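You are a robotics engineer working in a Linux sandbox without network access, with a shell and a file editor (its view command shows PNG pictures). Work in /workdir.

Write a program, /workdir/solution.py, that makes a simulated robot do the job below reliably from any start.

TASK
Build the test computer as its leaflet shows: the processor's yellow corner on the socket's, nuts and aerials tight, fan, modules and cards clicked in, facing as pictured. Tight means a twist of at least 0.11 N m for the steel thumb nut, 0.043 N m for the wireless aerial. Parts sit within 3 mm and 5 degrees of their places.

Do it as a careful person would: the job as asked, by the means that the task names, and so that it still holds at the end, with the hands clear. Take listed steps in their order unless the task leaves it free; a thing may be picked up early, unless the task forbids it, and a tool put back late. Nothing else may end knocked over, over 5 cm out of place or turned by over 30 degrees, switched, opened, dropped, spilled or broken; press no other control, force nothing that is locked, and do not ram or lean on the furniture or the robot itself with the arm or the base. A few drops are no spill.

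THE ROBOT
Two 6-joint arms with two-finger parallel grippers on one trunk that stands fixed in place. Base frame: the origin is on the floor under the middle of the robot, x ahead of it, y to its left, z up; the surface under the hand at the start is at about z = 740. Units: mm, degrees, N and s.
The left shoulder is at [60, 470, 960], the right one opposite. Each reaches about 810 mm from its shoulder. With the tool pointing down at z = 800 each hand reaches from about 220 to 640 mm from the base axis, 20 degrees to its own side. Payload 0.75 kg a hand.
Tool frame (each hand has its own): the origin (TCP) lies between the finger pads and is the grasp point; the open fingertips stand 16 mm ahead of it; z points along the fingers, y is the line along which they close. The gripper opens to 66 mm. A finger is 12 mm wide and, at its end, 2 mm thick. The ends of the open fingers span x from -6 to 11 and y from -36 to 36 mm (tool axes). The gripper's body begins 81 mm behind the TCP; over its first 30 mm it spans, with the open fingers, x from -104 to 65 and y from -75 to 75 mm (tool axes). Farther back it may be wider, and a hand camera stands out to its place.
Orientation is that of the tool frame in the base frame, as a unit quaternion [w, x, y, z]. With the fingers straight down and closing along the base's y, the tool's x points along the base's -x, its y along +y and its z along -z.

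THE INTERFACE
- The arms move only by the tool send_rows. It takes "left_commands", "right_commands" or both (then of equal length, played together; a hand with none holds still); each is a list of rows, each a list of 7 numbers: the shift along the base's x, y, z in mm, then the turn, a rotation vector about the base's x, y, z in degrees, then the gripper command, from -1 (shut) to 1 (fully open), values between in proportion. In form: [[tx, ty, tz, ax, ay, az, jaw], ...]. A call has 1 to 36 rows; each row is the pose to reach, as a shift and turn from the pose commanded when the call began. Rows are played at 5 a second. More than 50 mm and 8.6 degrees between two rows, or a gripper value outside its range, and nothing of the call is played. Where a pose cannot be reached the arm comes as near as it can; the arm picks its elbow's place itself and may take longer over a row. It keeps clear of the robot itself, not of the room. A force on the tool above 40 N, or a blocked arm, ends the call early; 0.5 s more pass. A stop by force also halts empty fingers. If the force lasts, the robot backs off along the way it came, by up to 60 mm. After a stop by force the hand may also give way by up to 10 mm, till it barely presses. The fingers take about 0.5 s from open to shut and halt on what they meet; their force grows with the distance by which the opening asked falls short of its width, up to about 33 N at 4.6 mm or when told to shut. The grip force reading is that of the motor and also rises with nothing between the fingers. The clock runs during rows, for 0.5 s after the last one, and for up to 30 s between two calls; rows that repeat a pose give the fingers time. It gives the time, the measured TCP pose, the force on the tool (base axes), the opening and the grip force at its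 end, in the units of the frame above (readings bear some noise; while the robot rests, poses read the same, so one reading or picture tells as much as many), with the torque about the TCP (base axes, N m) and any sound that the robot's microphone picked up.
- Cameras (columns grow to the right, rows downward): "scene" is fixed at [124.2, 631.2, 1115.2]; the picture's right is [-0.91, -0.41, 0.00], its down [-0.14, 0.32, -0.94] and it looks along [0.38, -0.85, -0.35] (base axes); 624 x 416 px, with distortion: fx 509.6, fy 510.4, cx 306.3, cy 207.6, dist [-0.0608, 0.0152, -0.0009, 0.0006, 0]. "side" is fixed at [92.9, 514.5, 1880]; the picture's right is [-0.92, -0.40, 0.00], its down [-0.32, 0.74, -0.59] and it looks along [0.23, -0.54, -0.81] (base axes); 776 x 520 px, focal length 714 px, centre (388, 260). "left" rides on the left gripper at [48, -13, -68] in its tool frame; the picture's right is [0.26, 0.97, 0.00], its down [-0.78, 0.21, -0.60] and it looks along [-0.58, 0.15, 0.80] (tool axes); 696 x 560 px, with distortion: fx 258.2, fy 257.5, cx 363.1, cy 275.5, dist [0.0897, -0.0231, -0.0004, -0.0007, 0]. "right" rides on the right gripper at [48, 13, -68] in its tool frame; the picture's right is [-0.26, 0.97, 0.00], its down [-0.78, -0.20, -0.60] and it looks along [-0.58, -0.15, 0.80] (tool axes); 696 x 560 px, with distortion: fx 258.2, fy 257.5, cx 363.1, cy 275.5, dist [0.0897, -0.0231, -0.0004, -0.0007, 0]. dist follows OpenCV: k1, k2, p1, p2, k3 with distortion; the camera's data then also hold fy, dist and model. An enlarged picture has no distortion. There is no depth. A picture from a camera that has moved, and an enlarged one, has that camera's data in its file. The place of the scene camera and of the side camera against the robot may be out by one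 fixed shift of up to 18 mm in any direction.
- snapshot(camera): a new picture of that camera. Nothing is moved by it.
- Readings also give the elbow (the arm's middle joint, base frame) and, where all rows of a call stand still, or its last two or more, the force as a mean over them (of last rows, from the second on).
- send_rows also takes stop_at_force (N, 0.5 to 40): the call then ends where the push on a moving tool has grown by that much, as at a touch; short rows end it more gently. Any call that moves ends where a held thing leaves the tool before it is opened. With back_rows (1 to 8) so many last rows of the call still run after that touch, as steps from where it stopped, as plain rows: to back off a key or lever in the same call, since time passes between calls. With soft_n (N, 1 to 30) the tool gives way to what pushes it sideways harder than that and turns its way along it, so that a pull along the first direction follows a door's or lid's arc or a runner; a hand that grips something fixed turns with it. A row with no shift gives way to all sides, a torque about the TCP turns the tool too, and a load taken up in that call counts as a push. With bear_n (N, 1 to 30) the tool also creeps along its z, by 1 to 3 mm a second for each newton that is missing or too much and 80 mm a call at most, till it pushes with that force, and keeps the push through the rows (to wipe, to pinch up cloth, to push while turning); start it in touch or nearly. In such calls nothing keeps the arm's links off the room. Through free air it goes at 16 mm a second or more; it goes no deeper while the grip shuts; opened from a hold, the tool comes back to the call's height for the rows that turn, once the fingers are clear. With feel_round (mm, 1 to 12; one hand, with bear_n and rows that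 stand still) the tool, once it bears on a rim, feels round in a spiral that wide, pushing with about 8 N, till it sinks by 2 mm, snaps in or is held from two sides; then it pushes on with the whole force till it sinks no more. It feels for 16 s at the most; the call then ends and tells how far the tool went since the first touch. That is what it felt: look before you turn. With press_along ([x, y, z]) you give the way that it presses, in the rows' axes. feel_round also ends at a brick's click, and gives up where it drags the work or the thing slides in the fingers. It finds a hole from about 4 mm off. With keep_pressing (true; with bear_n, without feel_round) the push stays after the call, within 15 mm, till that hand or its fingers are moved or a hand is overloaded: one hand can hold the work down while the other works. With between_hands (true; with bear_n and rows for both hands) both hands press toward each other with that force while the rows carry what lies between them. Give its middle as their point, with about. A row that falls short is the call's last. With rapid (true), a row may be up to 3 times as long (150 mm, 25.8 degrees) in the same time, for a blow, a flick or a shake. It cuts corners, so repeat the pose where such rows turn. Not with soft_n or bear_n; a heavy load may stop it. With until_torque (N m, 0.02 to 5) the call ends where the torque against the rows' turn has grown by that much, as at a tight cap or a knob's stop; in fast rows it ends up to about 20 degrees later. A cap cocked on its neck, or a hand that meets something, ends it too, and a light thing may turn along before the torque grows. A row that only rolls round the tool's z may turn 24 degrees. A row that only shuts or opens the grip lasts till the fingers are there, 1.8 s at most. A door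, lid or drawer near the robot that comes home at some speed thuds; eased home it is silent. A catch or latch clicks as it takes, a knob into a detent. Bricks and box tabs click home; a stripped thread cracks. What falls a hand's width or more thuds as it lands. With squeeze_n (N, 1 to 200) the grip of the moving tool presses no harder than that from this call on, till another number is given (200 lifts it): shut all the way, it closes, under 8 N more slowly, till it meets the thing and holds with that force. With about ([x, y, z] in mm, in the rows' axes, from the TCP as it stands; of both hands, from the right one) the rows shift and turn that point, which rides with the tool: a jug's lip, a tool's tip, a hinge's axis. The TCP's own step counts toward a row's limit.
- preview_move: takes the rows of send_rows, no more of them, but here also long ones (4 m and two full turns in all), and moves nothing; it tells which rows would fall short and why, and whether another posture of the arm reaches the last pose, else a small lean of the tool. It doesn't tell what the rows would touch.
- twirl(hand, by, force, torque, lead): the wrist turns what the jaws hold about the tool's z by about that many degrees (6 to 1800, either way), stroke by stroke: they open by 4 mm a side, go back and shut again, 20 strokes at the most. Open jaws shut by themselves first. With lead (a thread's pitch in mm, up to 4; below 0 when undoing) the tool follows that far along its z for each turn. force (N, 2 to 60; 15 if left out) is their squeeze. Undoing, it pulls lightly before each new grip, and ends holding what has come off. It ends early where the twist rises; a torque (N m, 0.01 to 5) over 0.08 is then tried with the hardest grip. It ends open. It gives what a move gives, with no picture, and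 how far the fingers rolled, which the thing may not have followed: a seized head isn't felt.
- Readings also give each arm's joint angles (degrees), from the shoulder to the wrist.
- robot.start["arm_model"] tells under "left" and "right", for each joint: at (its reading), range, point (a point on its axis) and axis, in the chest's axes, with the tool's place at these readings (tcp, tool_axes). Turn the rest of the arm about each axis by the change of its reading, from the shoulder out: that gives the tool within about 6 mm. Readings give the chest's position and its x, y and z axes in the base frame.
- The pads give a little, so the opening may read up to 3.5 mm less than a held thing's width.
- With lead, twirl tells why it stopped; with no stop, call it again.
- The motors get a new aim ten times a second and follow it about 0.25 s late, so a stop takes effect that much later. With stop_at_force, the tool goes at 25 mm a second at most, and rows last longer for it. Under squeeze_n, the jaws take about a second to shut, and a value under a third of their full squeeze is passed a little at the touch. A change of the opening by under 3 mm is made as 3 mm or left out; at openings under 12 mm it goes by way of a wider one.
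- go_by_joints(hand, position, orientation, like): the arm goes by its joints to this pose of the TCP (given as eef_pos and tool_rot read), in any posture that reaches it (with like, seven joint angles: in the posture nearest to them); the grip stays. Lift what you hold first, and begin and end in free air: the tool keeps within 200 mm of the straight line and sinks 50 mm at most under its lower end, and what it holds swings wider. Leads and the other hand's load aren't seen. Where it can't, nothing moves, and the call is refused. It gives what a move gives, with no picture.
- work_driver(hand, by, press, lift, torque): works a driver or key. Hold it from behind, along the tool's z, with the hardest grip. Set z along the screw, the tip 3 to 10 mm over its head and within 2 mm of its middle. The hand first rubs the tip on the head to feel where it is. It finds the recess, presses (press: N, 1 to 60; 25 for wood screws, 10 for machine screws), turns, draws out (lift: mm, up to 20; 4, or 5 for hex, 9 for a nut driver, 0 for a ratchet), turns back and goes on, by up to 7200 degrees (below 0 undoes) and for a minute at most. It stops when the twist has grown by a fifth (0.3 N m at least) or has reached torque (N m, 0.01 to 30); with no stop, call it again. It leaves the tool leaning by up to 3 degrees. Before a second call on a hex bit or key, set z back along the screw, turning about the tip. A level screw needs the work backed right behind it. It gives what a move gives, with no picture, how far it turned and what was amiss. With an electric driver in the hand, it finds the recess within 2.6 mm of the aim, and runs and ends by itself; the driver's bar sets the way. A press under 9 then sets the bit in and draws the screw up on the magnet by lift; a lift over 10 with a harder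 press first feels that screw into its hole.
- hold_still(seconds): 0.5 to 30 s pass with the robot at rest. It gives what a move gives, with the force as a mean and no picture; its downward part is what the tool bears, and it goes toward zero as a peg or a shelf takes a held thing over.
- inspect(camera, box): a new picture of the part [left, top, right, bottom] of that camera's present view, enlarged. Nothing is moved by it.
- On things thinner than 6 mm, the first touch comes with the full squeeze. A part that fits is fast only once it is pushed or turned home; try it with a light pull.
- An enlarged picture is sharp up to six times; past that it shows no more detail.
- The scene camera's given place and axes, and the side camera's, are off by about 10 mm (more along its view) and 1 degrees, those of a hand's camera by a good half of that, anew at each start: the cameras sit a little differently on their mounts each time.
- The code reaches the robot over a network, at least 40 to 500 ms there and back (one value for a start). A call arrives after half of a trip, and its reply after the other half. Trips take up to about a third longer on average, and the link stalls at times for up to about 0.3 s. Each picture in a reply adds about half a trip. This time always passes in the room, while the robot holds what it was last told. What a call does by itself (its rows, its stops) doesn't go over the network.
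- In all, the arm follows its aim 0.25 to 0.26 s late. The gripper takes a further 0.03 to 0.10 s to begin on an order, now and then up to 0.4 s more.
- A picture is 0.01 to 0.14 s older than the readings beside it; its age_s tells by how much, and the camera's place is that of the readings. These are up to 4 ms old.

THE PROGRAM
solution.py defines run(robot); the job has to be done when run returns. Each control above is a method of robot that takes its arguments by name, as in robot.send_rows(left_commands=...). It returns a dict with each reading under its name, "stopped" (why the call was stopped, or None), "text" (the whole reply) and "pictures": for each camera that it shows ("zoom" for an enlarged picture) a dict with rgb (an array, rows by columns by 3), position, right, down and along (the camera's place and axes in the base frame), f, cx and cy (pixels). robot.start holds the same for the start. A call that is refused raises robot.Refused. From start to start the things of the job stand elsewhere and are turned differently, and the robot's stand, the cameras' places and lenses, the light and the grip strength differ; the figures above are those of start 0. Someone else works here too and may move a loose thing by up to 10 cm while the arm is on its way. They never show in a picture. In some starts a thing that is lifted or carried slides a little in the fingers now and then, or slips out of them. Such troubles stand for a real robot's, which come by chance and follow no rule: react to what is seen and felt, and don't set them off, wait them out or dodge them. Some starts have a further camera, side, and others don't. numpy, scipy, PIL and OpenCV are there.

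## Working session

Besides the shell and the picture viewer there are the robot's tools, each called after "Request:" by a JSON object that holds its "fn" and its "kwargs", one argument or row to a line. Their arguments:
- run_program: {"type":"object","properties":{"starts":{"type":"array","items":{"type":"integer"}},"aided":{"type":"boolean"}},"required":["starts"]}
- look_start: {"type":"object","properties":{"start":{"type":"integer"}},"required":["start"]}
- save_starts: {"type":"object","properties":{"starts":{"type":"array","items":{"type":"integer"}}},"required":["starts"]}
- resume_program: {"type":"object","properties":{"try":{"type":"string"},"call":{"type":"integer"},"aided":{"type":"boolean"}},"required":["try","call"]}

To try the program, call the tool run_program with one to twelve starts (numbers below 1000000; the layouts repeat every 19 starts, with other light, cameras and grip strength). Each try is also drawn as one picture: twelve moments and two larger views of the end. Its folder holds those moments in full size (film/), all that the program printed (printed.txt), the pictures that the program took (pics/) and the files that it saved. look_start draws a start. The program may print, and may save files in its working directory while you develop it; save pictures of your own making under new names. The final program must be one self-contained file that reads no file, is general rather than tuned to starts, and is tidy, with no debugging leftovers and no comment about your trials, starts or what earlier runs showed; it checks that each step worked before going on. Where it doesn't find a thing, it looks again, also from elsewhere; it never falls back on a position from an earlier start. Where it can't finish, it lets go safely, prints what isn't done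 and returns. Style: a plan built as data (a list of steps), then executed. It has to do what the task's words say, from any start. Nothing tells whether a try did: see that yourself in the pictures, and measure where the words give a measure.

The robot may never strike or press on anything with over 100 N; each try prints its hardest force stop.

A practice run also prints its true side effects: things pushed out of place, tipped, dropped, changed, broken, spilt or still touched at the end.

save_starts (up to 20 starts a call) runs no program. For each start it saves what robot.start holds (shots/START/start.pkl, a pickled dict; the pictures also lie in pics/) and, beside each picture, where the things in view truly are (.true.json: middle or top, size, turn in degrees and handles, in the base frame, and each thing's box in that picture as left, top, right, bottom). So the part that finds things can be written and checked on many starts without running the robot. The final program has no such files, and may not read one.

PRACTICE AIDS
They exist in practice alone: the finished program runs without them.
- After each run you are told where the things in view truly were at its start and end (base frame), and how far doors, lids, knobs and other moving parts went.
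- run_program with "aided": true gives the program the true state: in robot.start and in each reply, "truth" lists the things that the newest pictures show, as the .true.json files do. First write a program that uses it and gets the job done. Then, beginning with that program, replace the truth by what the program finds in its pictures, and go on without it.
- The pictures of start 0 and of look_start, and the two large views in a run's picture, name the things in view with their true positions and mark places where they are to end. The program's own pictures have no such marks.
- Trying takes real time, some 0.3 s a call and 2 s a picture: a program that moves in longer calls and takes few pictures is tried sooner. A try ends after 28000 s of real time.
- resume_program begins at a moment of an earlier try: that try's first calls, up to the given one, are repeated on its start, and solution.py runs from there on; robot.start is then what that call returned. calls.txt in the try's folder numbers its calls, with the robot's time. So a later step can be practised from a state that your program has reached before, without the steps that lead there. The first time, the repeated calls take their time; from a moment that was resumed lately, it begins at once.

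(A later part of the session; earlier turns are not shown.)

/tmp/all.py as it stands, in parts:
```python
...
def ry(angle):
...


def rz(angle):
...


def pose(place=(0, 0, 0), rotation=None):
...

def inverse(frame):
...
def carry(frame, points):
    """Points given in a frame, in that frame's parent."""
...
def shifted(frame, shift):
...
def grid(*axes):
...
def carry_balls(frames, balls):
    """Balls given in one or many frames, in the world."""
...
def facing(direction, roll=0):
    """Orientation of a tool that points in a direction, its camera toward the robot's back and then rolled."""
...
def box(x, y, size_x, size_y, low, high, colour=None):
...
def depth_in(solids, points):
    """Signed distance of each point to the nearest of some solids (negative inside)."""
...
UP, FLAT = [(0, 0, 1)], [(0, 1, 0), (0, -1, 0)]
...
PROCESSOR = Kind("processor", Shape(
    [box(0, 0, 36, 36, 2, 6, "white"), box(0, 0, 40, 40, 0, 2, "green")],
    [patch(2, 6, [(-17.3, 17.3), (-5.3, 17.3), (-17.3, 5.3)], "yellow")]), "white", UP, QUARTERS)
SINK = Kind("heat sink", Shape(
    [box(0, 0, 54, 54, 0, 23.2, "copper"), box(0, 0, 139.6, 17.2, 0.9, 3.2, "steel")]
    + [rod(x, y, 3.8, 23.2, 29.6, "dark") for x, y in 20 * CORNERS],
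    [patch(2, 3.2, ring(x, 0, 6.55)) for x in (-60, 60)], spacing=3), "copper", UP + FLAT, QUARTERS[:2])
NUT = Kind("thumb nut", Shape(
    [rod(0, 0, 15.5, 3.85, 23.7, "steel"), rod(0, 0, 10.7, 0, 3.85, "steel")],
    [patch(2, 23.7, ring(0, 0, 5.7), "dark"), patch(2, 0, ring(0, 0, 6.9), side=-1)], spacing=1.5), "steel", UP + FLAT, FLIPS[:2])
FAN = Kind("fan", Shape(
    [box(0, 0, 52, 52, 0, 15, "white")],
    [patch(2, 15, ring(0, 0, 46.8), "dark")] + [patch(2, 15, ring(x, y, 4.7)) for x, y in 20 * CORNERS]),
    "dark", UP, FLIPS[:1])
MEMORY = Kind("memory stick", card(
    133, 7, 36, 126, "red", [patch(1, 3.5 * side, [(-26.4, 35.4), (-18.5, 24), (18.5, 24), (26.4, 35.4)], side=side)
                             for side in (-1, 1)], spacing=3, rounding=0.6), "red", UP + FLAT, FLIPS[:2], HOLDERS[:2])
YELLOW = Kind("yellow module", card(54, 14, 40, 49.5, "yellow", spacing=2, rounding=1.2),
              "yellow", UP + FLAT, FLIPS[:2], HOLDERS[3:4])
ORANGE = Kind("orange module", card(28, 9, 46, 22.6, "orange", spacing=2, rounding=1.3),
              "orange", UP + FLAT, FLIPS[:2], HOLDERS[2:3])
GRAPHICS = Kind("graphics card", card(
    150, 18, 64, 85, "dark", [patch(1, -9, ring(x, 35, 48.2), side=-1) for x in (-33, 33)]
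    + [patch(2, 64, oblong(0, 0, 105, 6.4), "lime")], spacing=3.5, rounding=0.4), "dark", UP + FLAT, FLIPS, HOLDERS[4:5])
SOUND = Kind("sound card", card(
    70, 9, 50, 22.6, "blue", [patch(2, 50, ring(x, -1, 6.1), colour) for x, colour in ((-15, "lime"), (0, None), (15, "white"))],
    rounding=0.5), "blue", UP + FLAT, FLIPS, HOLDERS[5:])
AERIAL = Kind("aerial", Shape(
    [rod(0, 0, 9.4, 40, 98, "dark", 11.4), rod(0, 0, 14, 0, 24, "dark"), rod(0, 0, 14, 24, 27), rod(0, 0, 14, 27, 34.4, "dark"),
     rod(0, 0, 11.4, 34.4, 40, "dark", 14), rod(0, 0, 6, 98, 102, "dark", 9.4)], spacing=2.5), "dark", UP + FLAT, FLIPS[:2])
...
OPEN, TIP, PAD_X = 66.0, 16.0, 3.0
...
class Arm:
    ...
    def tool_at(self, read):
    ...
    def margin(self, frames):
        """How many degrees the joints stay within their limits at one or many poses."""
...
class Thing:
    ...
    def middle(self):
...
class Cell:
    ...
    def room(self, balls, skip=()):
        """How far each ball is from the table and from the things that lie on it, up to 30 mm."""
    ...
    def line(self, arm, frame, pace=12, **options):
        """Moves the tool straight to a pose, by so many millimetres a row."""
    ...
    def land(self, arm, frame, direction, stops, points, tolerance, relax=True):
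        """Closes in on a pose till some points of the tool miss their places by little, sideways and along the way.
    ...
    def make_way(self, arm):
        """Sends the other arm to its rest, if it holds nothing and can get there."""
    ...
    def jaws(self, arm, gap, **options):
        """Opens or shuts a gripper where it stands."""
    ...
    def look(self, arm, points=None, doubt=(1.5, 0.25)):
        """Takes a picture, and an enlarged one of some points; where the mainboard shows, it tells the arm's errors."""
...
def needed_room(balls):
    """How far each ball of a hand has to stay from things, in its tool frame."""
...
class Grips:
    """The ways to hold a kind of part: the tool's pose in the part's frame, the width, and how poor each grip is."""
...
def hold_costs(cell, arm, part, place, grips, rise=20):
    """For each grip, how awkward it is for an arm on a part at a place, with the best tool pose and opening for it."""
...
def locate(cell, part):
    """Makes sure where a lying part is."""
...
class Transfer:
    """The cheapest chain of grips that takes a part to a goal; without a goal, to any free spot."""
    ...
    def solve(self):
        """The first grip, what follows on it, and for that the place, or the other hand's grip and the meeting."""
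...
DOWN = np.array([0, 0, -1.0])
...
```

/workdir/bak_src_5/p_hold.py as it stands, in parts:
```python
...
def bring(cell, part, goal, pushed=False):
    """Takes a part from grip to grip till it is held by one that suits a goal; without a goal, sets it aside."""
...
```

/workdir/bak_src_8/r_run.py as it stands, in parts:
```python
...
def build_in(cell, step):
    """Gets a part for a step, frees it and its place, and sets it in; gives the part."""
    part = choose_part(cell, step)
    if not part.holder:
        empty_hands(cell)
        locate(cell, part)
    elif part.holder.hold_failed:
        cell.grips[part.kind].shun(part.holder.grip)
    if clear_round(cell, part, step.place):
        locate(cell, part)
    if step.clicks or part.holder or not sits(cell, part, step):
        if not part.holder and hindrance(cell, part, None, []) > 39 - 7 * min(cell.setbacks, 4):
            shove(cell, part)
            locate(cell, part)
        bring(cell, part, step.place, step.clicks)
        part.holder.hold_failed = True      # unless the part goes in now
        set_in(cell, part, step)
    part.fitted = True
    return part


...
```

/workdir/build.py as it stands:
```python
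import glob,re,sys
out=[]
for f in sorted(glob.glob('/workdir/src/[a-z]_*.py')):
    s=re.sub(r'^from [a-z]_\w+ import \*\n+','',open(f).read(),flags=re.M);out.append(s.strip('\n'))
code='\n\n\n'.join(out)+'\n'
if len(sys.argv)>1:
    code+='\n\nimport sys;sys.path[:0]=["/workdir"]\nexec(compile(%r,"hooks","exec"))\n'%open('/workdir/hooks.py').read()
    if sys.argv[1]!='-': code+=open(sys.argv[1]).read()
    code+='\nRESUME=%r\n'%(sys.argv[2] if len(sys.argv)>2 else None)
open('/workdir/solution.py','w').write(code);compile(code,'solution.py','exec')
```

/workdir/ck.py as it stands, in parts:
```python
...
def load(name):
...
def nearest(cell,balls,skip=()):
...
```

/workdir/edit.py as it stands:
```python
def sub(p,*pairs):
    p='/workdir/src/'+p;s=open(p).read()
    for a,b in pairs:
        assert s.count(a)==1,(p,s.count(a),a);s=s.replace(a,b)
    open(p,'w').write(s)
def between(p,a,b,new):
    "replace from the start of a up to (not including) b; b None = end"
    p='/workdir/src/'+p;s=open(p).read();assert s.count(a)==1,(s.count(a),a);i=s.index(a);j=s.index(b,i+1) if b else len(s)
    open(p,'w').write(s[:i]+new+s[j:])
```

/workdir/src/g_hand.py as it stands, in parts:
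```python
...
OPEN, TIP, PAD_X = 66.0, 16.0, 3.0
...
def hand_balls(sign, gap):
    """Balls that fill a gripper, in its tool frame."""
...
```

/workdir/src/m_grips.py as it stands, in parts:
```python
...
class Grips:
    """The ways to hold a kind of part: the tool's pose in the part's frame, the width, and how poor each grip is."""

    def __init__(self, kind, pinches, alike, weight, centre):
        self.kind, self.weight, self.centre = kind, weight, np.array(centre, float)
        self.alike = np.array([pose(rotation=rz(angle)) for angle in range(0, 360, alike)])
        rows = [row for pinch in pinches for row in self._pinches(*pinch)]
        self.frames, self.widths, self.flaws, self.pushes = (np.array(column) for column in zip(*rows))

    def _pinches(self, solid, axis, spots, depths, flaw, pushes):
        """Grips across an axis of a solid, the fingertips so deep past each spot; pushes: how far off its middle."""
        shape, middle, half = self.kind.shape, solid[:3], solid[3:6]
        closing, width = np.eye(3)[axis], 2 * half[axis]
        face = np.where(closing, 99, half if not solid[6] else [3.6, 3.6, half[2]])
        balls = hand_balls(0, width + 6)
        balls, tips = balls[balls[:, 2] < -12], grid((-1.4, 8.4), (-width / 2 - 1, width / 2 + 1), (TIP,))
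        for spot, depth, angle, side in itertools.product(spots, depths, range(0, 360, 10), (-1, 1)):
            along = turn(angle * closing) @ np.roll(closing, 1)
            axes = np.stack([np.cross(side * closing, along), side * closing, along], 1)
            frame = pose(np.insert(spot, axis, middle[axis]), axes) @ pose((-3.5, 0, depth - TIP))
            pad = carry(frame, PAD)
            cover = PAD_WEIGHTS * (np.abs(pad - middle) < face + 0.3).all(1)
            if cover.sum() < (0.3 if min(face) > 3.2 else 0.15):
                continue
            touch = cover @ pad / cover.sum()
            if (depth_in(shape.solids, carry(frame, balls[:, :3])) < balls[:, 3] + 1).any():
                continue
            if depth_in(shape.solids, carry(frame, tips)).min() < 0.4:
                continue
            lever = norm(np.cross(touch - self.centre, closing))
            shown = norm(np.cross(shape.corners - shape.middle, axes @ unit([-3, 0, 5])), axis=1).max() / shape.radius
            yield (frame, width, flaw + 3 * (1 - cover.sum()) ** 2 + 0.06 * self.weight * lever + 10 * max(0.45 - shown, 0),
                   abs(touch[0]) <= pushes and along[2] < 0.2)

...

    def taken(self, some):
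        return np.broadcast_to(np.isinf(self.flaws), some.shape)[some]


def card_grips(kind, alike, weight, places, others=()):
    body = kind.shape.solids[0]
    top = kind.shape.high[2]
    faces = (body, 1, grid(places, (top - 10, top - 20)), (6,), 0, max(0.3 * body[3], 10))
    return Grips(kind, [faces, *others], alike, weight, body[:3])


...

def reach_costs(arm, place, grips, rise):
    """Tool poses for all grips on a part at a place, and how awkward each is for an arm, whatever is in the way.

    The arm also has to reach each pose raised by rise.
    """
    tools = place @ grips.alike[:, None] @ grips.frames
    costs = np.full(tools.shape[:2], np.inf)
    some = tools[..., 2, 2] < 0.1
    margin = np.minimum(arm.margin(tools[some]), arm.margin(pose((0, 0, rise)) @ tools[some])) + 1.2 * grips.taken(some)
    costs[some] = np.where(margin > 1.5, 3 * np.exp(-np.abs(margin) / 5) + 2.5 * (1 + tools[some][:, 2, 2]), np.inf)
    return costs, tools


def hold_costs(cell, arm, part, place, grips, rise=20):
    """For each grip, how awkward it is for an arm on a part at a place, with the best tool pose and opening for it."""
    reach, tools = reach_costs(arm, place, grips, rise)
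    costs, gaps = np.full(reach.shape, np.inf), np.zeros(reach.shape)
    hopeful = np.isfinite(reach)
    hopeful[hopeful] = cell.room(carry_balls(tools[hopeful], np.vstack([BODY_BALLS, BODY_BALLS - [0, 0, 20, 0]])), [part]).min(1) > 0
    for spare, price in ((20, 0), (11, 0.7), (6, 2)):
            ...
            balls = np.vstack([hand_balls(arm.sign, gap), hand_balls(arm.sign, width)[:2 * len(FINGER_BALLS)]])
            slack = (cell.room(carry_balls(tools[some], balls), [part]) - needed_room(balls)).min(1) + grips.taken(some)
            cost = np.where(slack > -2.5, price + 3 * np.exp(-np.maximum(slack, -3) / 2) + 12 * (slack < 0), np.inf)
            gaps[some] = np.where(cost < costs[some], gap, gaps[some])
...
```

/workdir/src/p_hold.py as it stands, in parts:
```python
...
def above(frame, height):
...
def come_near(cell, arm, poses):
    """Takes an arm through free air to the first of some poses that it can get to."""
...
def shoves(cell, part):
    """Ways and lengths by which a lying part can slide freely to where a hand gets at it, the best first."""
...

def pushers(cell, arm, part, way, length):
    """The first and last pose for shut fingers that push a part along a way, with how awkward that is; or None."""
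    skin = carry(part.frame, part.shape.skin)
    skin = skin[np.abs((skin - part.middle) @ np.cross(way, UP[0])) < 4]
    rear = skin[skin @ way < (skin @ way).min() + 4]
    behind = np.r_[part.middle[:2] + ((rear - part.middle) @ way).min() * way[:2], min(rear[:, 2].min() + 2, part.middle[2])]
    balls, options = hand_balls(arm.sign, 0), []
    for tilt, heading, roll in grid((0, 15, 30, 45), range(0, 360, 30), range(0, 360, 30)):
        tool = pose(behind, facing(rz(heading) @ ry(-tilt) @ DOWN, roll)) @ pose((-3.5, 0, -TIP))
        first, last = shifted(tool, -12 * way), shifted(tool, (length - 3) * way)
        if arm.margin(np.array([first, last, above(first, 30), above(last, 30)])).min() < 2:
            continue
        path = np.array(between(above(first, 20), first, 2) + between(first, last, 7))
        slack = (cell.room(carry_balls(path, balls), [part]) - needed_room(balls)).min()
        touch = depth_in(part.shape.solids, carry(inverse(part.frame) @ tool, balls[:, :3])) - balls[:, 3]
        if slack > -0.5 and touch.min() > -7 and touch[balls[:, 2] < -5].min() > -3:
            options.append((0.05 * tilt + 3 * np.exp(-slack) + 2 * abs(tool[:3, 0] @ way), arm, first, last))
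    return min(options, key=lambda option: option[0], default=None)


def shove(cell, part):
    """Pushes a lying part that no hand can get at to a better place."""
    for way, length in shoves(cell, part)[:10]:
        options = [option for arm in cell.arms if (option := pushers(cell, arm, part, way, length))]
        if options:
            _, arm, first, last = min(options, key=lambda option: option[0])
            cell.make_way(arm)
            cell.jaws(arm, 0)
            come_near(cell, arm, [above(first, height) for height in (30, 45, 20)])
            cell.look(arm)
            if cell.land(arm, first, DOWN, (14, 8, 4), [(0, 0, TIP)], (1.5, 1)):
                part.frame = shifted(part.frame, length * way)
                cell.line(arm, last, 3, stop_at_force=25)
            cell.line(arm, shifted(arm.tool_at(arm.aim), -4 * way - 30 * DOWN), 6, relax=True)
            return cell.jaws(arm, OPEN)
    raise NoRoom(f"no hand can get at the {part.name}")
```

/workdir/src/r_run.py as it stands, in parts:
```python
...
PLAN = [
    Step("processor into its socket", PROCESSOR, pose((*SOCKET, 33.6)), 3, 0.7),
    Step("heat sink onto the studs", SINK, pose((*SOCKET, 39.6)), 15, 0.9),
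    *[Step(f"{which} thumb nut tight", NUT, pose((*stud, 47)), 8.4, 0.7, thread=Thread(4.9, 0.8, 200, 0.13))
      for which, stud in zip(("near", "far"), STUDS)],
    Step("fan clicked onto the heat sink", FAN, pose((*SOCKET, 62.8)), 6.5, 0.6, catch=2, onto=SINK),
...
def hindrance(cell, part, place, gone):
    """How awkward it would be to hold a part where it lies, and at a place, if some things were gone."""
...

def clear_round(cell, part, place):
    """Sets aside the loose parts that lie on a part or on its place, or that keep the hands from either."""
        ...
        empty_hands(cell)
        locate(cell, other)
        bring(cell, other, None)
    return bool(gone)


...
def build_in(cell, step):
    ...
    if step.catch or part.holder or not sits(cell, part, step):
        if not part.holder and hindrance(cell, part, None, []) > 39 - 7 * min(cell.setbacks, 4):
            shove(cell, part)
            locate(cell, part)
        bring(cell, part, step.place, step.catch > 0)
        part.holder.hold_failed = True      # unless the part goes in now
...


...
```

```bash
cd /workdir && cat src/g_hand.py | head -60; cat > t_.py <<'E'
from ck import *
import time
cell=load('045_start38/ck_0534_shove')
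part=[t for t in cell.things if t.kind is NUT and t.frame is not None and t.middle[0]>140][0]
ROT=np.array([pose(rotation=facing(rz(h)@ry(-t)@DOWN,r))@pose((-3.5,0,-TIP)) for t in range(0,60,8) for h in (range(0,360,15) if t else [0]) for r in range(0,360,20)])
arm=cell.arms[1];balls=hand_balls(arm.sign,0)
for ang in range(0,360,20):
    way=rz(ang)@[1,0,0];skin=carry(part.frame,part.shape.skin)
    skin = skin[np.abs((skin - part.middle) @ np.cross(way, UP[0])) < 4]
    out=[]
    for z in (3,8,12):
        sk=skin[skin[:,2]>z-1];behind=np.r_[part.middle[:2]+((sk-part.middle)@way).min()*way[:2],z]
        tools=pose(behind)@ROT;first=pose(-8*way)@tools;last=pose(25*way)@tools
        ok=(arm.margin(first)>1)&(arm.margin(last)>1);n=ok.sum();best=-99
        if n:
            T=tools[ok];sl=np.min([(cell.room(carry_balls(pose(s*way)@T,balls),[part])-needed_room(balls)).min(1) for s in (-8,0,12,25)],0)
            b=carry_balls(inverse(part.frame)@first[ok],balls);touch=(depth_in(part.shape.solids,b[...,:3].reshape(-1,3)).reshape(b.shape[:2])-balls[:,3]).min(1)
            best=np.where(touch>0.5,sl,-50).max()
        out.append((int(n),round(float(best),1)))
    costs=[round(float(min(hold_costs(cell,a,part,shifted(part.frame,l*way),cell.grips[NUT])[0].min() for a in cell.arms)),1) for l in (10,20,35,50,70)]
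    print(ang,out,costs)
E
./py t_.py
```

```text
from f_parts import *


# ---------------------------------------------------------------- the gripper

OPEN, TIP, PAD_X = 66.0, 16.0, 3.0

# Cuts through a finger: z, then its span in x and, from the inside of its tip, in y.
FINGER = np.array([(16, -1.4, 8.4, 0, 2), (0, -7, 11.3, 1.6, 9.3), (-25, -16, 16.4, 4.2, 20.3), (-33, -19, 29, 5, 24),
                   (-46, -24, 33, 6.2, 25), (-58, -28, 32, 7, 25), (-80, -26, 27, 8, 28)], float)
FINGER_EDGES = np.array([(-1.5, -0.1, 15.8, -23.9, 6.15, -46.1), (8.35, 2.3, 15.6, 16.5, 20.2, -25.05),
                         (2.48, 1.7, -0.5, -14.72, 6.48, -48.06), (1.5, 1.83, 0.7, 6.24, 4.23, -23.4),
                         (8.9, 0.48, 13.2, 15.6, 4.46, -22.35)]).reshape(-1, 2, 3)


def finger_cut(z):
    return [np.interp(-z, -FINGER[:, 0], FINGER[:, column]) for column in range(1, 5)]


def finger_balls():
    """Balls (middle and radius) that fill one finger."""
    balls, z = [], TIP - 1.2
    while z > -80:
        left, right, inner, outer = finger_cut(z)
        radius = (outer - inner) / 2
        count = int(np.ceil((right - left - 2 * radius) / (1.5 * radius))) + 1
        balls += [(x, inner + radius, z, 1.05 * radius) for x in np.linspace(left + radius, right - radius, count)]
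        z -= 1.5 * radius
    return np.array(balls)


FINGER_BALLS = finger_balls()
BODY_BALLS = np.array([(x, y, -101, 27) for x in (-16, 11) for y in (-53, -18, 18, 53)]
                      + [(x, y, -116, 29) for x in (-58, -94) for y in (-6, 6)]
                      + [(0, 0, z, 37) for z in (-140, -172, -204)] + [(38, 0, -105, 17)], float)


def hand_balls(sign, gap):
    """Balls that fill a gripper, in its tool frame."""
    finger = FINGER_BALLS + [0, gap / 2, 0, 0]
    return np.vstack([finger, finger * [1, -1, 1, 1], BODY_BALLS, [(56, 13 * sign, -86, 22)]])


def coarse_hand(gap):
    """A few balls that hold a gripper."""
    finger = ((3.5, 1, 12, 6), (2, 5, 2, 9), (1, 9, -13, 13), (4, 14, -34, 22), (3, 16, -60, 28))
    return np.array([(x, side * (y + gap / 2), z, radius) for x, y, z, radius in finger for side in (-1, 1)]
                    + [(-2, -38, -101, 42), (-2, 38, -101, 42), (-76, 0, -116, 46), (52, 0, -92, 36), (0, 0, -170, 50)])


class Fingers:
    """The straight edges of the open fingers, to be fitted like a shape."""
    spacing = 2

    def __init__(self, gap):
        lines = np.vstack([(FINGER_EDGES + [0, gap / 2, 0]) * [1, side, 1] for side in (-1, 1)])
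        counts = (norm(lines[:, 1] - lines[:, 0], axis=1) / self.spacing).astype(int)
        self.points = np.vstack([np.linspace(*line, count) for line, count in zip(lines, counts)])
        self.along = np.repeat(unit(lines[:, 1] - lines[:, 0]), counts, 0)

0 [(119, -15.3), (129, -10.9), (126, -7.7)] [inf, inf, inf, inf, inf]
20 [(110, -13.2), (117, -11.4), (120, -10.3)] [inf, inf, inf, inf, inf]
40 [(114, -13.2), (117, -10.2), (123, -7.0)] [inf, inf, inf, inf, inf]
60 [(112, -13.0), (119, -11.3), (126, -8.5)] [inf, inf, inf, inf, inf]
80 [(125, -13.0), (141, -9.7), (148, -8.3)] [inf, inf, inf, inf, 3.9]
100 [(150, -9.2), (169, -5.8), (183, -4.4)] [inf, inf, inf, inf, inf]
120 [(182, -9.8), (200, -5.7), (204, -3.1)] [inf, inf, inf, inf, inf]
140 [(160, -13.3), (166, -11.3), (182, -5.0)] [inf, inf, inf, inf, inf]
160 [(137, -12.5), (145, -12.5), (157, -7.0)] [inf, inf, inf, inf, inf]
180 [(103, -24.6), (116, -10.4), (123, -7.2)] [inf, inf, inf, inf, inf]
200 [(87, -50.0), (94, -20.6), (97, -10.8)] [inf, inf, inf, inf, inf]
220 [(70, -50.0), (87, -50.0), (94, -50.0)] [inf, inf, inf, inf, inf]
240 [(87, -50.0), (100, -50.0), (104, -50.0)] [inf, inf, inf, inf, inf]
260 [(101, -50.0), (112, -25.7), (112, -13.3)] [inf, inf, inf, inf, inf]
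280 [(112, -22.8), (121, -15.8), (136, -6.6)] [inf, inf, 22.3, 5.7, 3.3]
300 [(181, -14.5), (198, -8.3), (204, -4.6)] [inf, inf, inf, 21.8, 4.0]
320 [(160, -14.8), (165, -11.7), (177, -3.4)] [inf, inf, inf, inf, 20.5]
340 [(133, -11.8), (143, -11.8), (146, -8.8)] [inf, inf, inf, inf, inf]
```

```bash
cd /workdir; ./py - <<'E'
import pickle,glob
d=pickle.load(open(glob.glob('shots/*/start.pkl')[0],'rb'))
for j in d['arm_model']['right']['joints'] if 'joints' in d['arm_model']['right'] else [d['arm_model']['right']]: print(j)
E
grep -h "joints allow\|out of reach" -r runs/0*/printed.txt runs/0*/log.txt | cut -c1-260 | sort | uniq | head -20
```

```text
{'at': [59.98, 9.8, 0.0, 71.86, -0.1, 99.23, 59.79], 'range': [[-175.0, 175.0], [-104.0, 70.0], [0.0, 0.0], [2.0, 178.0], [-175.0, 175.0], [-105.0, 126.0], [-175.0, 175.0]], 'point': [[60.0, -470.0, -48.0], [60.0, -470.0, 0.0], [60.0, -470.0, 0.0], [114.9, -375.0, 285.5], [213.9, -203.7, 314.5], [263.4, -118.0, 329.0], [262.8, -119.5, 224.3]], 'axis': [[0.0, 0.0, 1.0], [-0.8658, 0.5004, 0.0], [0.0, 0.0, 0.0], [-0.8658, 0.5004, 0.0], [0.4951, 0.8566, 0.1452], [-0.8657, 0.5006, -0.0017], [-0.0063, -0.0142, -0.9999]], 'slides': [False, False, False, False, False, False, False], 'tcp': [262.3, -120.8, 129.3], 'tool_axes': [[-1.0, -0.0022, 0.0055], [-0.0023, 0.9999, -0.0142], [-0.0055, -0.0142, -0.9999]]}
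['stopped', 'text', 'time_s', 'left_eef_pos', 'left_tool_rot', 'left_force', 'left_torque', 'left_finger_gap', 'left_finger_force', 'left_joint angles', 'left_elbow', 'right_eef_pos', 'right_tool_rot', 'right_force', 'right_torque', 'right_finger_gap', 'right_
[1006]    >> send_rows right hand out of reach, approached as far as the arm can: row 25 (row 25: joint 6 at its end (1 is at the shoulder); short by 3.0 mm and 4.0 degrees)
[101]    >> send_rows right joints allow a turn about the tool's z of: [240.0, -100.0]
[104]    >> send_rows right joints allow a turn about the tool's z of: [240.0, -100.0]
[105]    >> send_rows right joints allow a turn about the tool's z of: [160.0, -180.0]
[106] FEEL stopped in row 2 (right hand): it sank and bears again, or is held from two sides; the commanded pose is now the measured one | time_s: 241.2 / right joints allow a turn about the tool's z of: [290.0, -50.0] / the right tool went since the first tou
[108]    >> send_rows right joints allow a turn about the tool's z of: [160.0, -180.0]
[109]    >> send_rows right joints allow a turn about the tool's z of: [160.0, -180.0]
[110]    >> send_rows right joints allow a turn about the tool's z of: [160.0, -180.0]
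[111]    >> send_rows right joints allow a turn about the tool's z of: [160.0, -180.0]
[112]    >> send_rows right joints allow a turn about the tool's z of: [160.0, -180.0]
[113]    >> send_rows right joints allow a turn about the tool's z of: [160.0, -180.0]
[114]    >> send_rows right joints allow a turn about the tool's z of: [160.0, -180.0]
[115]    >> send_rows left hand out of reach, approached as far as the arm can: row 4 (row 4: the arm would meet the robot's body; short by 4.0 mm and 0.0 degrees)
[116]    >> send_rows left hand out of reach, approached as far as the arm can: row 1 (row 1: the arm would meet the robot's body; short by 17.0 mm and 2.0 degrees)
[117]    >> send_rows left hand out of reach, approached as far as the arm can: row 1 (row 1: the arm would meet the robot's body; short by 4.0 mm and 0.0 degrees)
[117]    >> send_rows right joints allow a turn about the tool's z of: [140.0, -210.0]
[118]    >> send_rows left hand out of reach, approached as far as the arm can: row 1 (row 1: the arm would meet the robot's body; short by 4.0 mm and 0.0 degrees)
[118]    >> send_rows left joints allow a turn about the tool's z of: [110.0, -240.0]
[118] FEEL None | time_s: 304.8 / left joints allow a turn about the tool's z of: [110.0, -240.0] / the left tool went since the first touch: [-0.6, 0.0, -4.2] F [ 0.31  0.43 10.17] T [ 0.1  -0.15  0.18]
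```

```bash
cd /workdir && sed -i 's/arm.margin(first)>1/arm.margin(first)>-0.7/; s/arm.margin(last)>1/arm.margin(last)>-0.7/' t_.py && cat >> t_.py <<'E'
print(arm.errors[6:12])
g=Grips(NUT, [(NUT.shape.solids[0], 1, grid((0,), (10, 14, 18)), (0.5,3, 6), 0, 99),(box(0, 0, 11, 11, 0, 23.7)[0], 2, grid((0,), (0,)), (3,), 2, 99)], 15, 0.3, (0, 0, 13))
tools=part.frame@g.alike[:,None]@g.frames;ok=(arm.margin(tools)>-0.7)&(tools[...,2,2]<0.1)
W=np.broadcast_to(g.widths,ok.shape)[ok];T=tools[ok];res=[]
for t,w in zip(T,W):
    b=hand_balls(arm.sign,w+6);s=cell.room(carry_balls(t,b),[part])-needed_room(b);res.append((s.min(),t,w,b))
for s,t,w,b in sorted(res,key=lambda r:-r[0])[:8:2]: print(round(s,1),w,t[:3,2].round(2),arm.margin(t).round(1),carry(t,[3.5,0,TIP]).round(1),nearest(cell,carry_balls(t,b),[part])[:2])
E
./py t_.py | sed 's/np.float64//g'
```

```text
0 [(147, -15.3), (159, -8.1), (155, -7.2)] [inf, inf, inf, inf, inf]
20 [(135, -13.2), (144, -11.0), (150, -7.1)] [inf, inf, inf, inf, inf]
40 [(142, -13.2), (154, -9.2), (169, -7.0)] [inf, inf, inf, inf, inf]
60 [(141, -13.0), (160, -9.1), (175, -8.3)] [inf, inf, inf, inf, inf]
80 [(171, -10.7), (188, -9.7), (195, -5.0)] [inf, inf, inf, inf, 3.9]
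100 [(198, -8.9), (201, -3.9), (207, -0.4)] [inf, inf, inf, inf, inf]
120 [(215, -5.5), (225, -2.3), (232, -0.5)] [inf, inf, inf, inf, inf]
140 [(201, -11.3), (229, -5.9), (251, -2.9)] [inf, inf, inf, inf, inf]
160 [(160, -12.5), (172, -9.8), (195, -5.1)] [inf, inf, inf, inf, inf]
180 [(130, -12.5), (138, -10.4), (148, -6.7)] [inf, inf, inf, inf, inf]
200 [(101, -50.0), (106, -15.0), (117, -8.0)] [inf, inf, inf, inf, inf]
220 [(99, -50.0), (104, -50.0), (111, -22.1)] [inf, inf, inf, inf, inf]
240 [(112, -50.0), (113, -50.0), (118, -50.0)] [inf, inf, inf, inf, inf]
260 [(112, -50.0), (118, -25.7), (133, -10.9)] [inf, inf, inf, inf, inf]
280 [(160, -14.5), (180, -7.1), (192, -4.1)] [inf, inf, 22.3, 5.7, 3.3]
300 [(216, -10.9), (221, -3.7), (232, -1.3)] [inf, inf, inf, 21.8, 4.0]
320 [(201, -11.3), (229, -5.9), (247, -2.3)] [inf, inf, inf, inf, 20.5]
340 [(160, -11.8), (170, -9.7), (175, -6.5)] [inf, inf, inf, inf, inf]
[ 0.14 -0.3   0.53 -0.97 -1.59 -1.87]
-5.1 15.5 [ 0.28  0.56 -0.78] 3.2 [149.4  93.4   7.2] [((-3.4), 'tray', array([133.,  92.,  11.,   3.])), ((-2.8), 'mainboard', array([107.,  65.,  37.,  10.]))]
-5.2 15.5 [ 0.28  0.56 -0.78] 2.2 [151.2  96.9   7.1] [((-2.9), 'mainboard', array([109.,  68.,  37.,  10.])), ((-2.6), 'tray', array([135.,  96.,  11.,   3.]))]
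-6.9 15.5 [ 0.28  0.56 -0.78] 4.2 [147.6  89.8   7.3] [((-4.1), 'tray', array([133.,  90.,   9.,   2.])), ((-3.4), 'mainboard', array([95., 45., 58., 10.]))]
-7.0 15.5 [ 0.28  0.56 -0.78] 3.6 [148.3  91.2   5.3] [((-5.2), 'tray', array([132.,  90.,   9.,   3.])), ((-4.6), 'mainboard', array([106.,  62.,  35.,  10.]))]
```

```bash
cd /workdir && cat > /tmp/e.py <<'E'
from edit import *
sub('m_grips.py',
('''how poor each grip is."""

    def __init__(self, kind, pinches, alike, weight, centre):
        self.kind, self.weight, self.centre = kind, weight, np.array(centre, float)
''','''how poor each grip is.

    Daring grips come in finer steps, may be shallower, and make do with so much less room and reach.
    """

    def __init__(self, kind, pinches, alike, weight, centre, daring=0):
        self.kind, self.weight, self.centre, self.daring = kind, weight, np.array(centre, float), daring
'''),
("""        for spot, depth, angle, side in itertools.product(spots, depths, range(0, 360, 10), (-1, 1)):
""","""        depths, angles = ((*depths, min(depths) - 2), range(0, 360, 4)) if self.daring else (depths, range(0, 360, 10))
        for spot, depth, angle, side in itertools.product(spots, depths, angles, (-1, 1)):
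"""),
("""    def taken(self, some):
        return np.broadcast_to(np.isinf(self.flaws), some.shape)[some]
""",'''    def leniency(self, some):
        """How much less room and reach will do for some grips: for daring ones, and for one that is already taken."""
        return np.broadcast_to(np.isinf(self.flaws), some.shape)[some] + self.daring
'''),
("+ 1.2 * grips.taken(some)","+ 1.1 * grips.leniency(some)"),
("+ grips.taken(some)\n            cost","+ grips.leniency(some)\n            cost"),
)
between('m_grips.py','def card_grips(','def reach_costs(','''def card_pinches(kind, alike, weight, places, *others):
    body, top = kind.shape.solids[0], kind.shape.high[2]
    faces = (body, 1, grid(places, (top - 10, top - 20)), (6,), 0, max(0.3 * body[3], 10))
    return [faces, *others], alike, weight, body[:3]


def body_of(kind):
    return kind.shape.solids[0]


# For each kind: where it can be pinched, the turn after which it is alike, its weight, and the middle of that.
PINCHES = {
    PROCESSOR: ([(body_of(PROCESSOR), axis, [(0, 4)], (-2.5, -1.6, -0.7, 0.2, 1.1), 0, 99) for axis in (0, 1)],
                360, 0.2, (0, 0, 3)),
    SINK: ([(body_of(SINK), 1, grid((-12, 0, 12), (9, 15)), (5,), 0, 99),
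            (body_of(SINK), 0, grid((-12, 0, 12), (15,)), (5,), 1, 99)], 180, 2.5, (0, 0, 9)),
    NUT: ([(body_of(NUT), 1, grid((0,), (10, 14, 18)), (3, 6), 0, 99),
           (box(0, 0, 11, 11, 0, 23.7)[0], 2, [(0, 0)], (3,), 2, 99)], 15, 0.3, (0, 0, 13)),
    FAN: ([(body_of(FAN), 1, grid((-12, 0, 12), (8,)), (3, 5.5), 0, 99)], 90, 0.4, (0, 0, 7)),
    AERIAL: ([(body_of(AERIAL), 1, grid((0,), (50, 70, 90)), (7,), 0.5, 99),
              (box(0, 0, 14, 14, 0, 34)[0] + np.eye(7)[6], 1, grid((0,), (14, 26)), (7,), 0, 99)], 15, 0.2, (0, 0, 45)),
    MEMORY: card_pinches(MEMORY, 180, 0.3, (-56, -38, -18, 0, 18, 38, 56),
                         (box(0, 0, 126, 5, 0, 36)[0], 2, grid((-45, -22, 0, 22, 45), (0,)), (2.5,), 2, -1)),
    YELLOW: card_pinches(YELLOW, 180, 0.3, (-16, 0, 16),
                         (body_of(YELLOW), 0, grid((0,), (16, 24, 32)), (2, 5), 0.5, -1),
                         (box(0, 0, 49, 14, 0, 40)[0], 2, [(0, 0)], (4.5,), 3, -1)),
    ORANGE: card_pinches(ORANGE, 180, 0.2, (-5, 0, 5),
                         (body_of(ORANGE), 0, grid((0,), (20, 29, 38)), (1.5, 3.5), 0.5, -1),
                         (box(0, 0, 22, 9, 0, 46)[0], 2, [(0, 0)], (3,), 3, -1)),
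    GRAPHICS: card_pinches(GRAPHICS, 360, 1.5, (-60, -40, -20, 0, 20, 40, 60),
                           (body_of(GRAPHICS), 2, grid((-64, -52, 52, 64), (0,)), (4, 7), 1, -1)),
    SOUND: card_pinches(SOUND, 360, 0.3, (-24, -10, 0, 10, 24),
                        (box(0, 0, 70, 9, 6, 50)[0], 2, grid((-24, 24), (0,)), (3,), 1, -1))}


def all_grips():
    return {kind: Grips(kind, *pinches) for kind, pinches in PINCHES.items()}


''')
between('p_hold.py','def pushers(',None,'''def pushers(cell, arm, part, way, length):
    """The first and last pose for shut fingers that push a part along a way, with how awkward that is; or None."""
    skin = carry(part.frame, part.shape.skin)
    skin = skin[np.abs((skin - part.middle) @ np.cross(way, UP[0])) < 4]
    low = min(skin[skin @ way < (skin @ way).min() + 4, 2].min() + 2, part.middle[2])
    rear = part.middle + ((skin - part.middle) @ way).min() * way
    tools = np.array([pose((*rear[:2], height), facing(rz(heading) @ ry(-tilt) @ DOWN, roll)) @ pose((-3.5, 0, -TIP))
                      for height in (low, (low + skin[:, 2].max()) / 2) for tilt in range(0, 50, 8)
                      for heading in (range(0, 360, 20) if tilt else [0]) for roll in range(0, 360, 20)])
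    steps = [pose(-10 * way - rise * DOWN) for rise in (30, 10)] + [pose(gone * way) for gone in np.linspace(-10, length - 3, 8)]
    margin = np.min([arm.margin(step @ tools) for step in (*steps[:3], steps[-1])], 0)
    tools, margin, balls = tools[margin > -0.7], margin[margin > -0.7], hand_balls(arm.sign, 0)
    local = carry_balls(inverse(part.frame) @ tools, balls)[..., :3]
    touch = depth_in(part.shape.solids, local.reshape(-1, 3)).reshape(local.shape[:2]) - balls[:, 3]
    costs = 3 * np.exp(-margin / 2) + 2 * np.abs(tools[:, :3, 0] @ way) + 6 * tools[:, 2, 2] + 0.3 * (tools[:, 2, 3] - low)
    costs[(touch.min(1) < -6) | (touch[:, balls[:, 2] < -5].min(1) < -3)] = np.inf
    slack = np.full(len(tools), np.inf)
    for step in steps:
        some = np.isfinite(costs)
        slack[some] = np.minimum(slack[some], (cell.room(carry_balls(step @ tools[some], balls), [part]) - needed_room(balls)).min(1))
        costs[slack < -0.5 - 0.5 * min(cell.setbacks, 3)] = np.inf
    if not np.isfinite(costs).any():
        return None
    costs += 3 * np.exp(-slack)
    return costs.min(), arm, steps[2] @ tools[costs.argmin()], steps[-1] @ tools[costs.argmin()]


def shove(cell, part):
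    """Pushes a lying part that no hand can get at to a better place; gives whether there was a way to."""
    for way, length in shoves(cell, part)[:10]:
        options = [option for arm in cell.arms if (option := pushers(cell, arm, part, way, length))]
        if options:
            _, arm, first, last = min(options, key=lambda option: option[0])
            cell.make_way(arm)
            cell.jaws(arm, 0)
            come_near(cell, arm, [above(first, height) for height in (30, 45, 20)])
            cell.look(arm)
            if cell.land(arm, first, DOWN, (14, 8, 4), [(0, 0, TIP)], (1.5, 1)):
                part.frame = shifted(part.frame, length * way)
                cell.line(arm, last, 3, stop_at_force=25)
            cell.line(arm, shifted(arm.tool_at(arm.aim), -4 * way - 30 * DOWN), 6, relax=True)
            cell.jaws(arm, OPEN)
            return True
    return False
''')
sub('r_run.py',("""        locate(cell, other)
        bring(cell, other, None)
""","""        locate(cell, other)
        get_at(cell, other)
        bring(cell, other, None)
"""),("""        if not part.holder and hindrance(cell, part, None, []) > 39 - 7 * min(cell.setbacks, 4):
            shove(cell, part)
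            locate(cell, part)
""","""        if not part.holder:
            get_at(cell, part)
"""),("def clear_round(",'''def get_at(cell, part):
    """Where a lying part is hard to take, makes do with daring grips, or else shoves it."""
    def hard():
        return hindrance(cell, part, None, []) > 39 - 7 * min(cell.setbacks, 4)
    if hard() and not cell.grips[part.kind].daring:
        cell.grips[part.kind] = Grips(part.kind, *PINCHES[part.kind], daring=2)
    if hard() and shove(cell, part):
        locate(cell, part)


def clear_round('''))
E
./py /tmp/e.py; cat > t_.py <<'E'
from ck import *
import time
cell=load('045_start38/ck_0534_shove')
part=[t for t in cell.things if t.kind is NUT and t.frame is not None and t.middle[0]>140][0]
for k in PINCHES:
    t=time.time();g=Grips(k,*PINCHES[k],daring=2);print(k.name,len(cell.grips[k].frames),len(g.frames),round(time.time()-t,1))
for sb in (0,3):
  cell.setbacks=sb
  for way,l in shoves(cell,part)[:6]:
    t=time.time();o=[pushers(cell,a,part,way,l) for a in cell.arms];print(way.round(2),l,[x and (round(x[0],1),x[2][:3,2].round(2),x[2][:3,3].round()) for x in o],round(time.time()-t,1))
cell.setbacks=0
cell.grips[NUT]=g=Grips(NUT,*PINCHES[NUT],daring=2);t=time.time()
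c,T,gaps=hold_costs(cell,cell.arms[1],part,part.frame,g);i=np.argsort(c+g.flaws)[:4];print(c[i],g.flaws[i],T[i][:,:3,2],gaps[i],time.time()-t)
b=hand_balls(1,gaps[i[0]]);print(nearest(cell,carry_balls(T[i[0]],b),[part]),carry(T[i[0]],[3.5,0,TIP]),cell.arms[1].margin(T[i[0]]))
t=time.time();X=Transfer(cell,part,PLAN[3].place);r=X.solve();print(r[0].side,r[2],time.time()-t)
E
./py t_.py | sed 's/np.float64//g'
```

```text
processor 380 1102 0.4
heat sink 620 3102 0.9
thumb nut 432 1620 0.5
fan 432 1620 0.3
aerial 342 1724 0.5
memory stick 1184 5966 1.4
yellow module 936 4140 0.9
orange module 936 4140 0.9
graphics card 1162 5308 1.4
sound card 848 4228 0.9
[ 0.06 -1.    0.  ] 70 [None, None] 0.8
[ 0.55 -0.83  0.  ] 55 [None, None] 0.8
[ 0.06 -1.    0.  ] 55 [None, None] 0.8
[0.45 0.9  0.  ] 25 [None, None] 0.8
[-0.06  1.    0.  ] 25 [None, None] 0.9
[ 0.06 -1.    0.  ] 25 [None, None] 0.8
[ 0.55 -0.83  0.  ] 55 [None, None] 0.9
[ 0.06 -1.    0.  ] 70 [None, None] 0.8
[ 0.06 -1.    0.  ] 55 [None, None] 0.8
[0.45 0.9  0.  ] 55 [None, None] 0.7
[0.45 0.9  0.  ] 25 [None, None] 0.8
[0.83 0.55 0.  ] 25 [None, None] 0.9
[24.03 24.03 24.5  24.5 ] [0.3  0.3  0.23 0.23] [[ 0.26  0.53 -0.8 ]
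 [ 0.26  0.53 -0.8 ]
 [ 0.26  0.53 -0.8 ]
 [ 0.26  0.53 -0.8 ]] [26.5 26.5 21.5 21.5] 0.3578050136566162
[((-3.6), 'tray', array([133.,  97.,  11.,   3.])), ((-1.7), 'mainboard', array([107.,  71.,  38.,  10.])), ((0.9), 'heat sink', array([94., 11., 58., 22.]))] [151.31  97.19   6.67] 0.8457396860503223
right put down 8.345303535461426
```

```bash
cd /workdir && cat > /tmp/e.py <<'E'
from edit import *
sub('m_grips.py',
('''    def leniency(self, some):
        """How much less room and reach will do for some grips: for daring ones, and for one that is already taken."""
        return np.broadcast_to(np.isinf(self.flaws), some.shape)[some] + self.daring
''','''    def taken(self, some):
        return np.broadcast_to(np.isinf(self.flaws), some.shape)[some]
'''),
("+ 1.1 * grips.leniency(some)","+ 1.2 * grips.taken(some)"),
("margin > 1.5, 3 *","margin > 1.5 - grips.daring, 3 *"),
("+ grips.leniency(some)\n            cost = np.where(slack > -2.5, price + 3 * np.exp(-np.maximum(slack, -3) / 2) + 12 * (slack < 0), np.inf)",
 "+ grips.taken(some)\n            cost = np.where(slack > -2.5 - grips.daring, price + 3 * np.exp(-slack / 2) + 12 * (slack < 0), np.inf)"))
sub('p_hold.py',("for height in (low, (low + skin[:, 2].max()) / 2)","for height in np.linspace(low, max(skin[:, 2].max() - 3.5, low), 3)"),
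("pose(-10 * way - rise","pose(-8 * way - rise"),("np.linspace(-10, length","np.linspace(-8, length"))
E
./py /tmp/e.py; ./py t_.py | sed 's/np.float64//g' | tail -n +11
```

```text
[ 0.06 -1.    0.  ] 70 [None, None] 1.1
[ 0.55 -0.83  0.  ] 55 [None, None] 1.3
[ 0.06 -1.    0.  ] 55 [None, None] 1.2
[0.45 0.9  0.  ] 25 [None, None] 1.1
[-0.06  1.    0.  ] 25 [None, None] 1.3
[ 0.06 -1.    0.  ] 25 [None, None] 1.2
[ 0.55 -0.83  0.  ] 55 [None, ((20.9), array([ 0.26,  0.46, -0.85]), array([137.,  98.,  26.]))] 1.3
[ 0.06 -1.    0.  ] 70 [None, None] 1.1
[ 0.06 -1.    0.  ] 55 [None, None] 1.2
[0.45 0.9  0.  ] 55 [None, None] 1.0
[0.45 0.9  0.  ] 25 [None, None] 1.3
[0.83 0.55 0.  ] 25 [None, None] 1.2
[40.21 40.21 40.2  40.2 ] [0.23 0.23 0.3  0.3 ] [[ 0.26  0.53 -0.8 ]
 [ 0.26  0.53 -0.8 ]
 [ 0.26  0.53 -0.8 ]
 [ 0.26  0.53 -0.8 ]] [21.5 21.5 21.5 21.5] 0.34589123725891113
[((-3.5), 'tray', array([133.,  93.,  11.,   3.])), ((-1.6), 'mainboard', array([107.,  66.,  38.,  10.])), ((1.9), 'heat sink', array([101.,  56.,  47.,  10.]))] [149.53  93.61   6.78] 2.033827409591595
right put down 8.574978113174438
```

```bash
cd /workdir && sed -i "s/sim {REC\[0\].t:.0f}\\\\n')/sim {REC[0].t:.0f} MB {__import__(\"resource\").getrusage(0).ru_maxrss\/\/1024}\\\\n')/" hooks.py && grep -n "MB" hooks.py | cut -c1-200; echo 'def run(robot): dev_run(robot,quick=0)' > exp.py; ./py build.py exp.py && cp -r src bak_src_10
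```

```text
163:    withdraw(cell);sys.stdout.write(' '.join(times)+f' calls {REC[0].n} sim {REC[0].t:.0f} MB {__import__("resource").getrusage(0).ru_maxrss//1024}\n')
```

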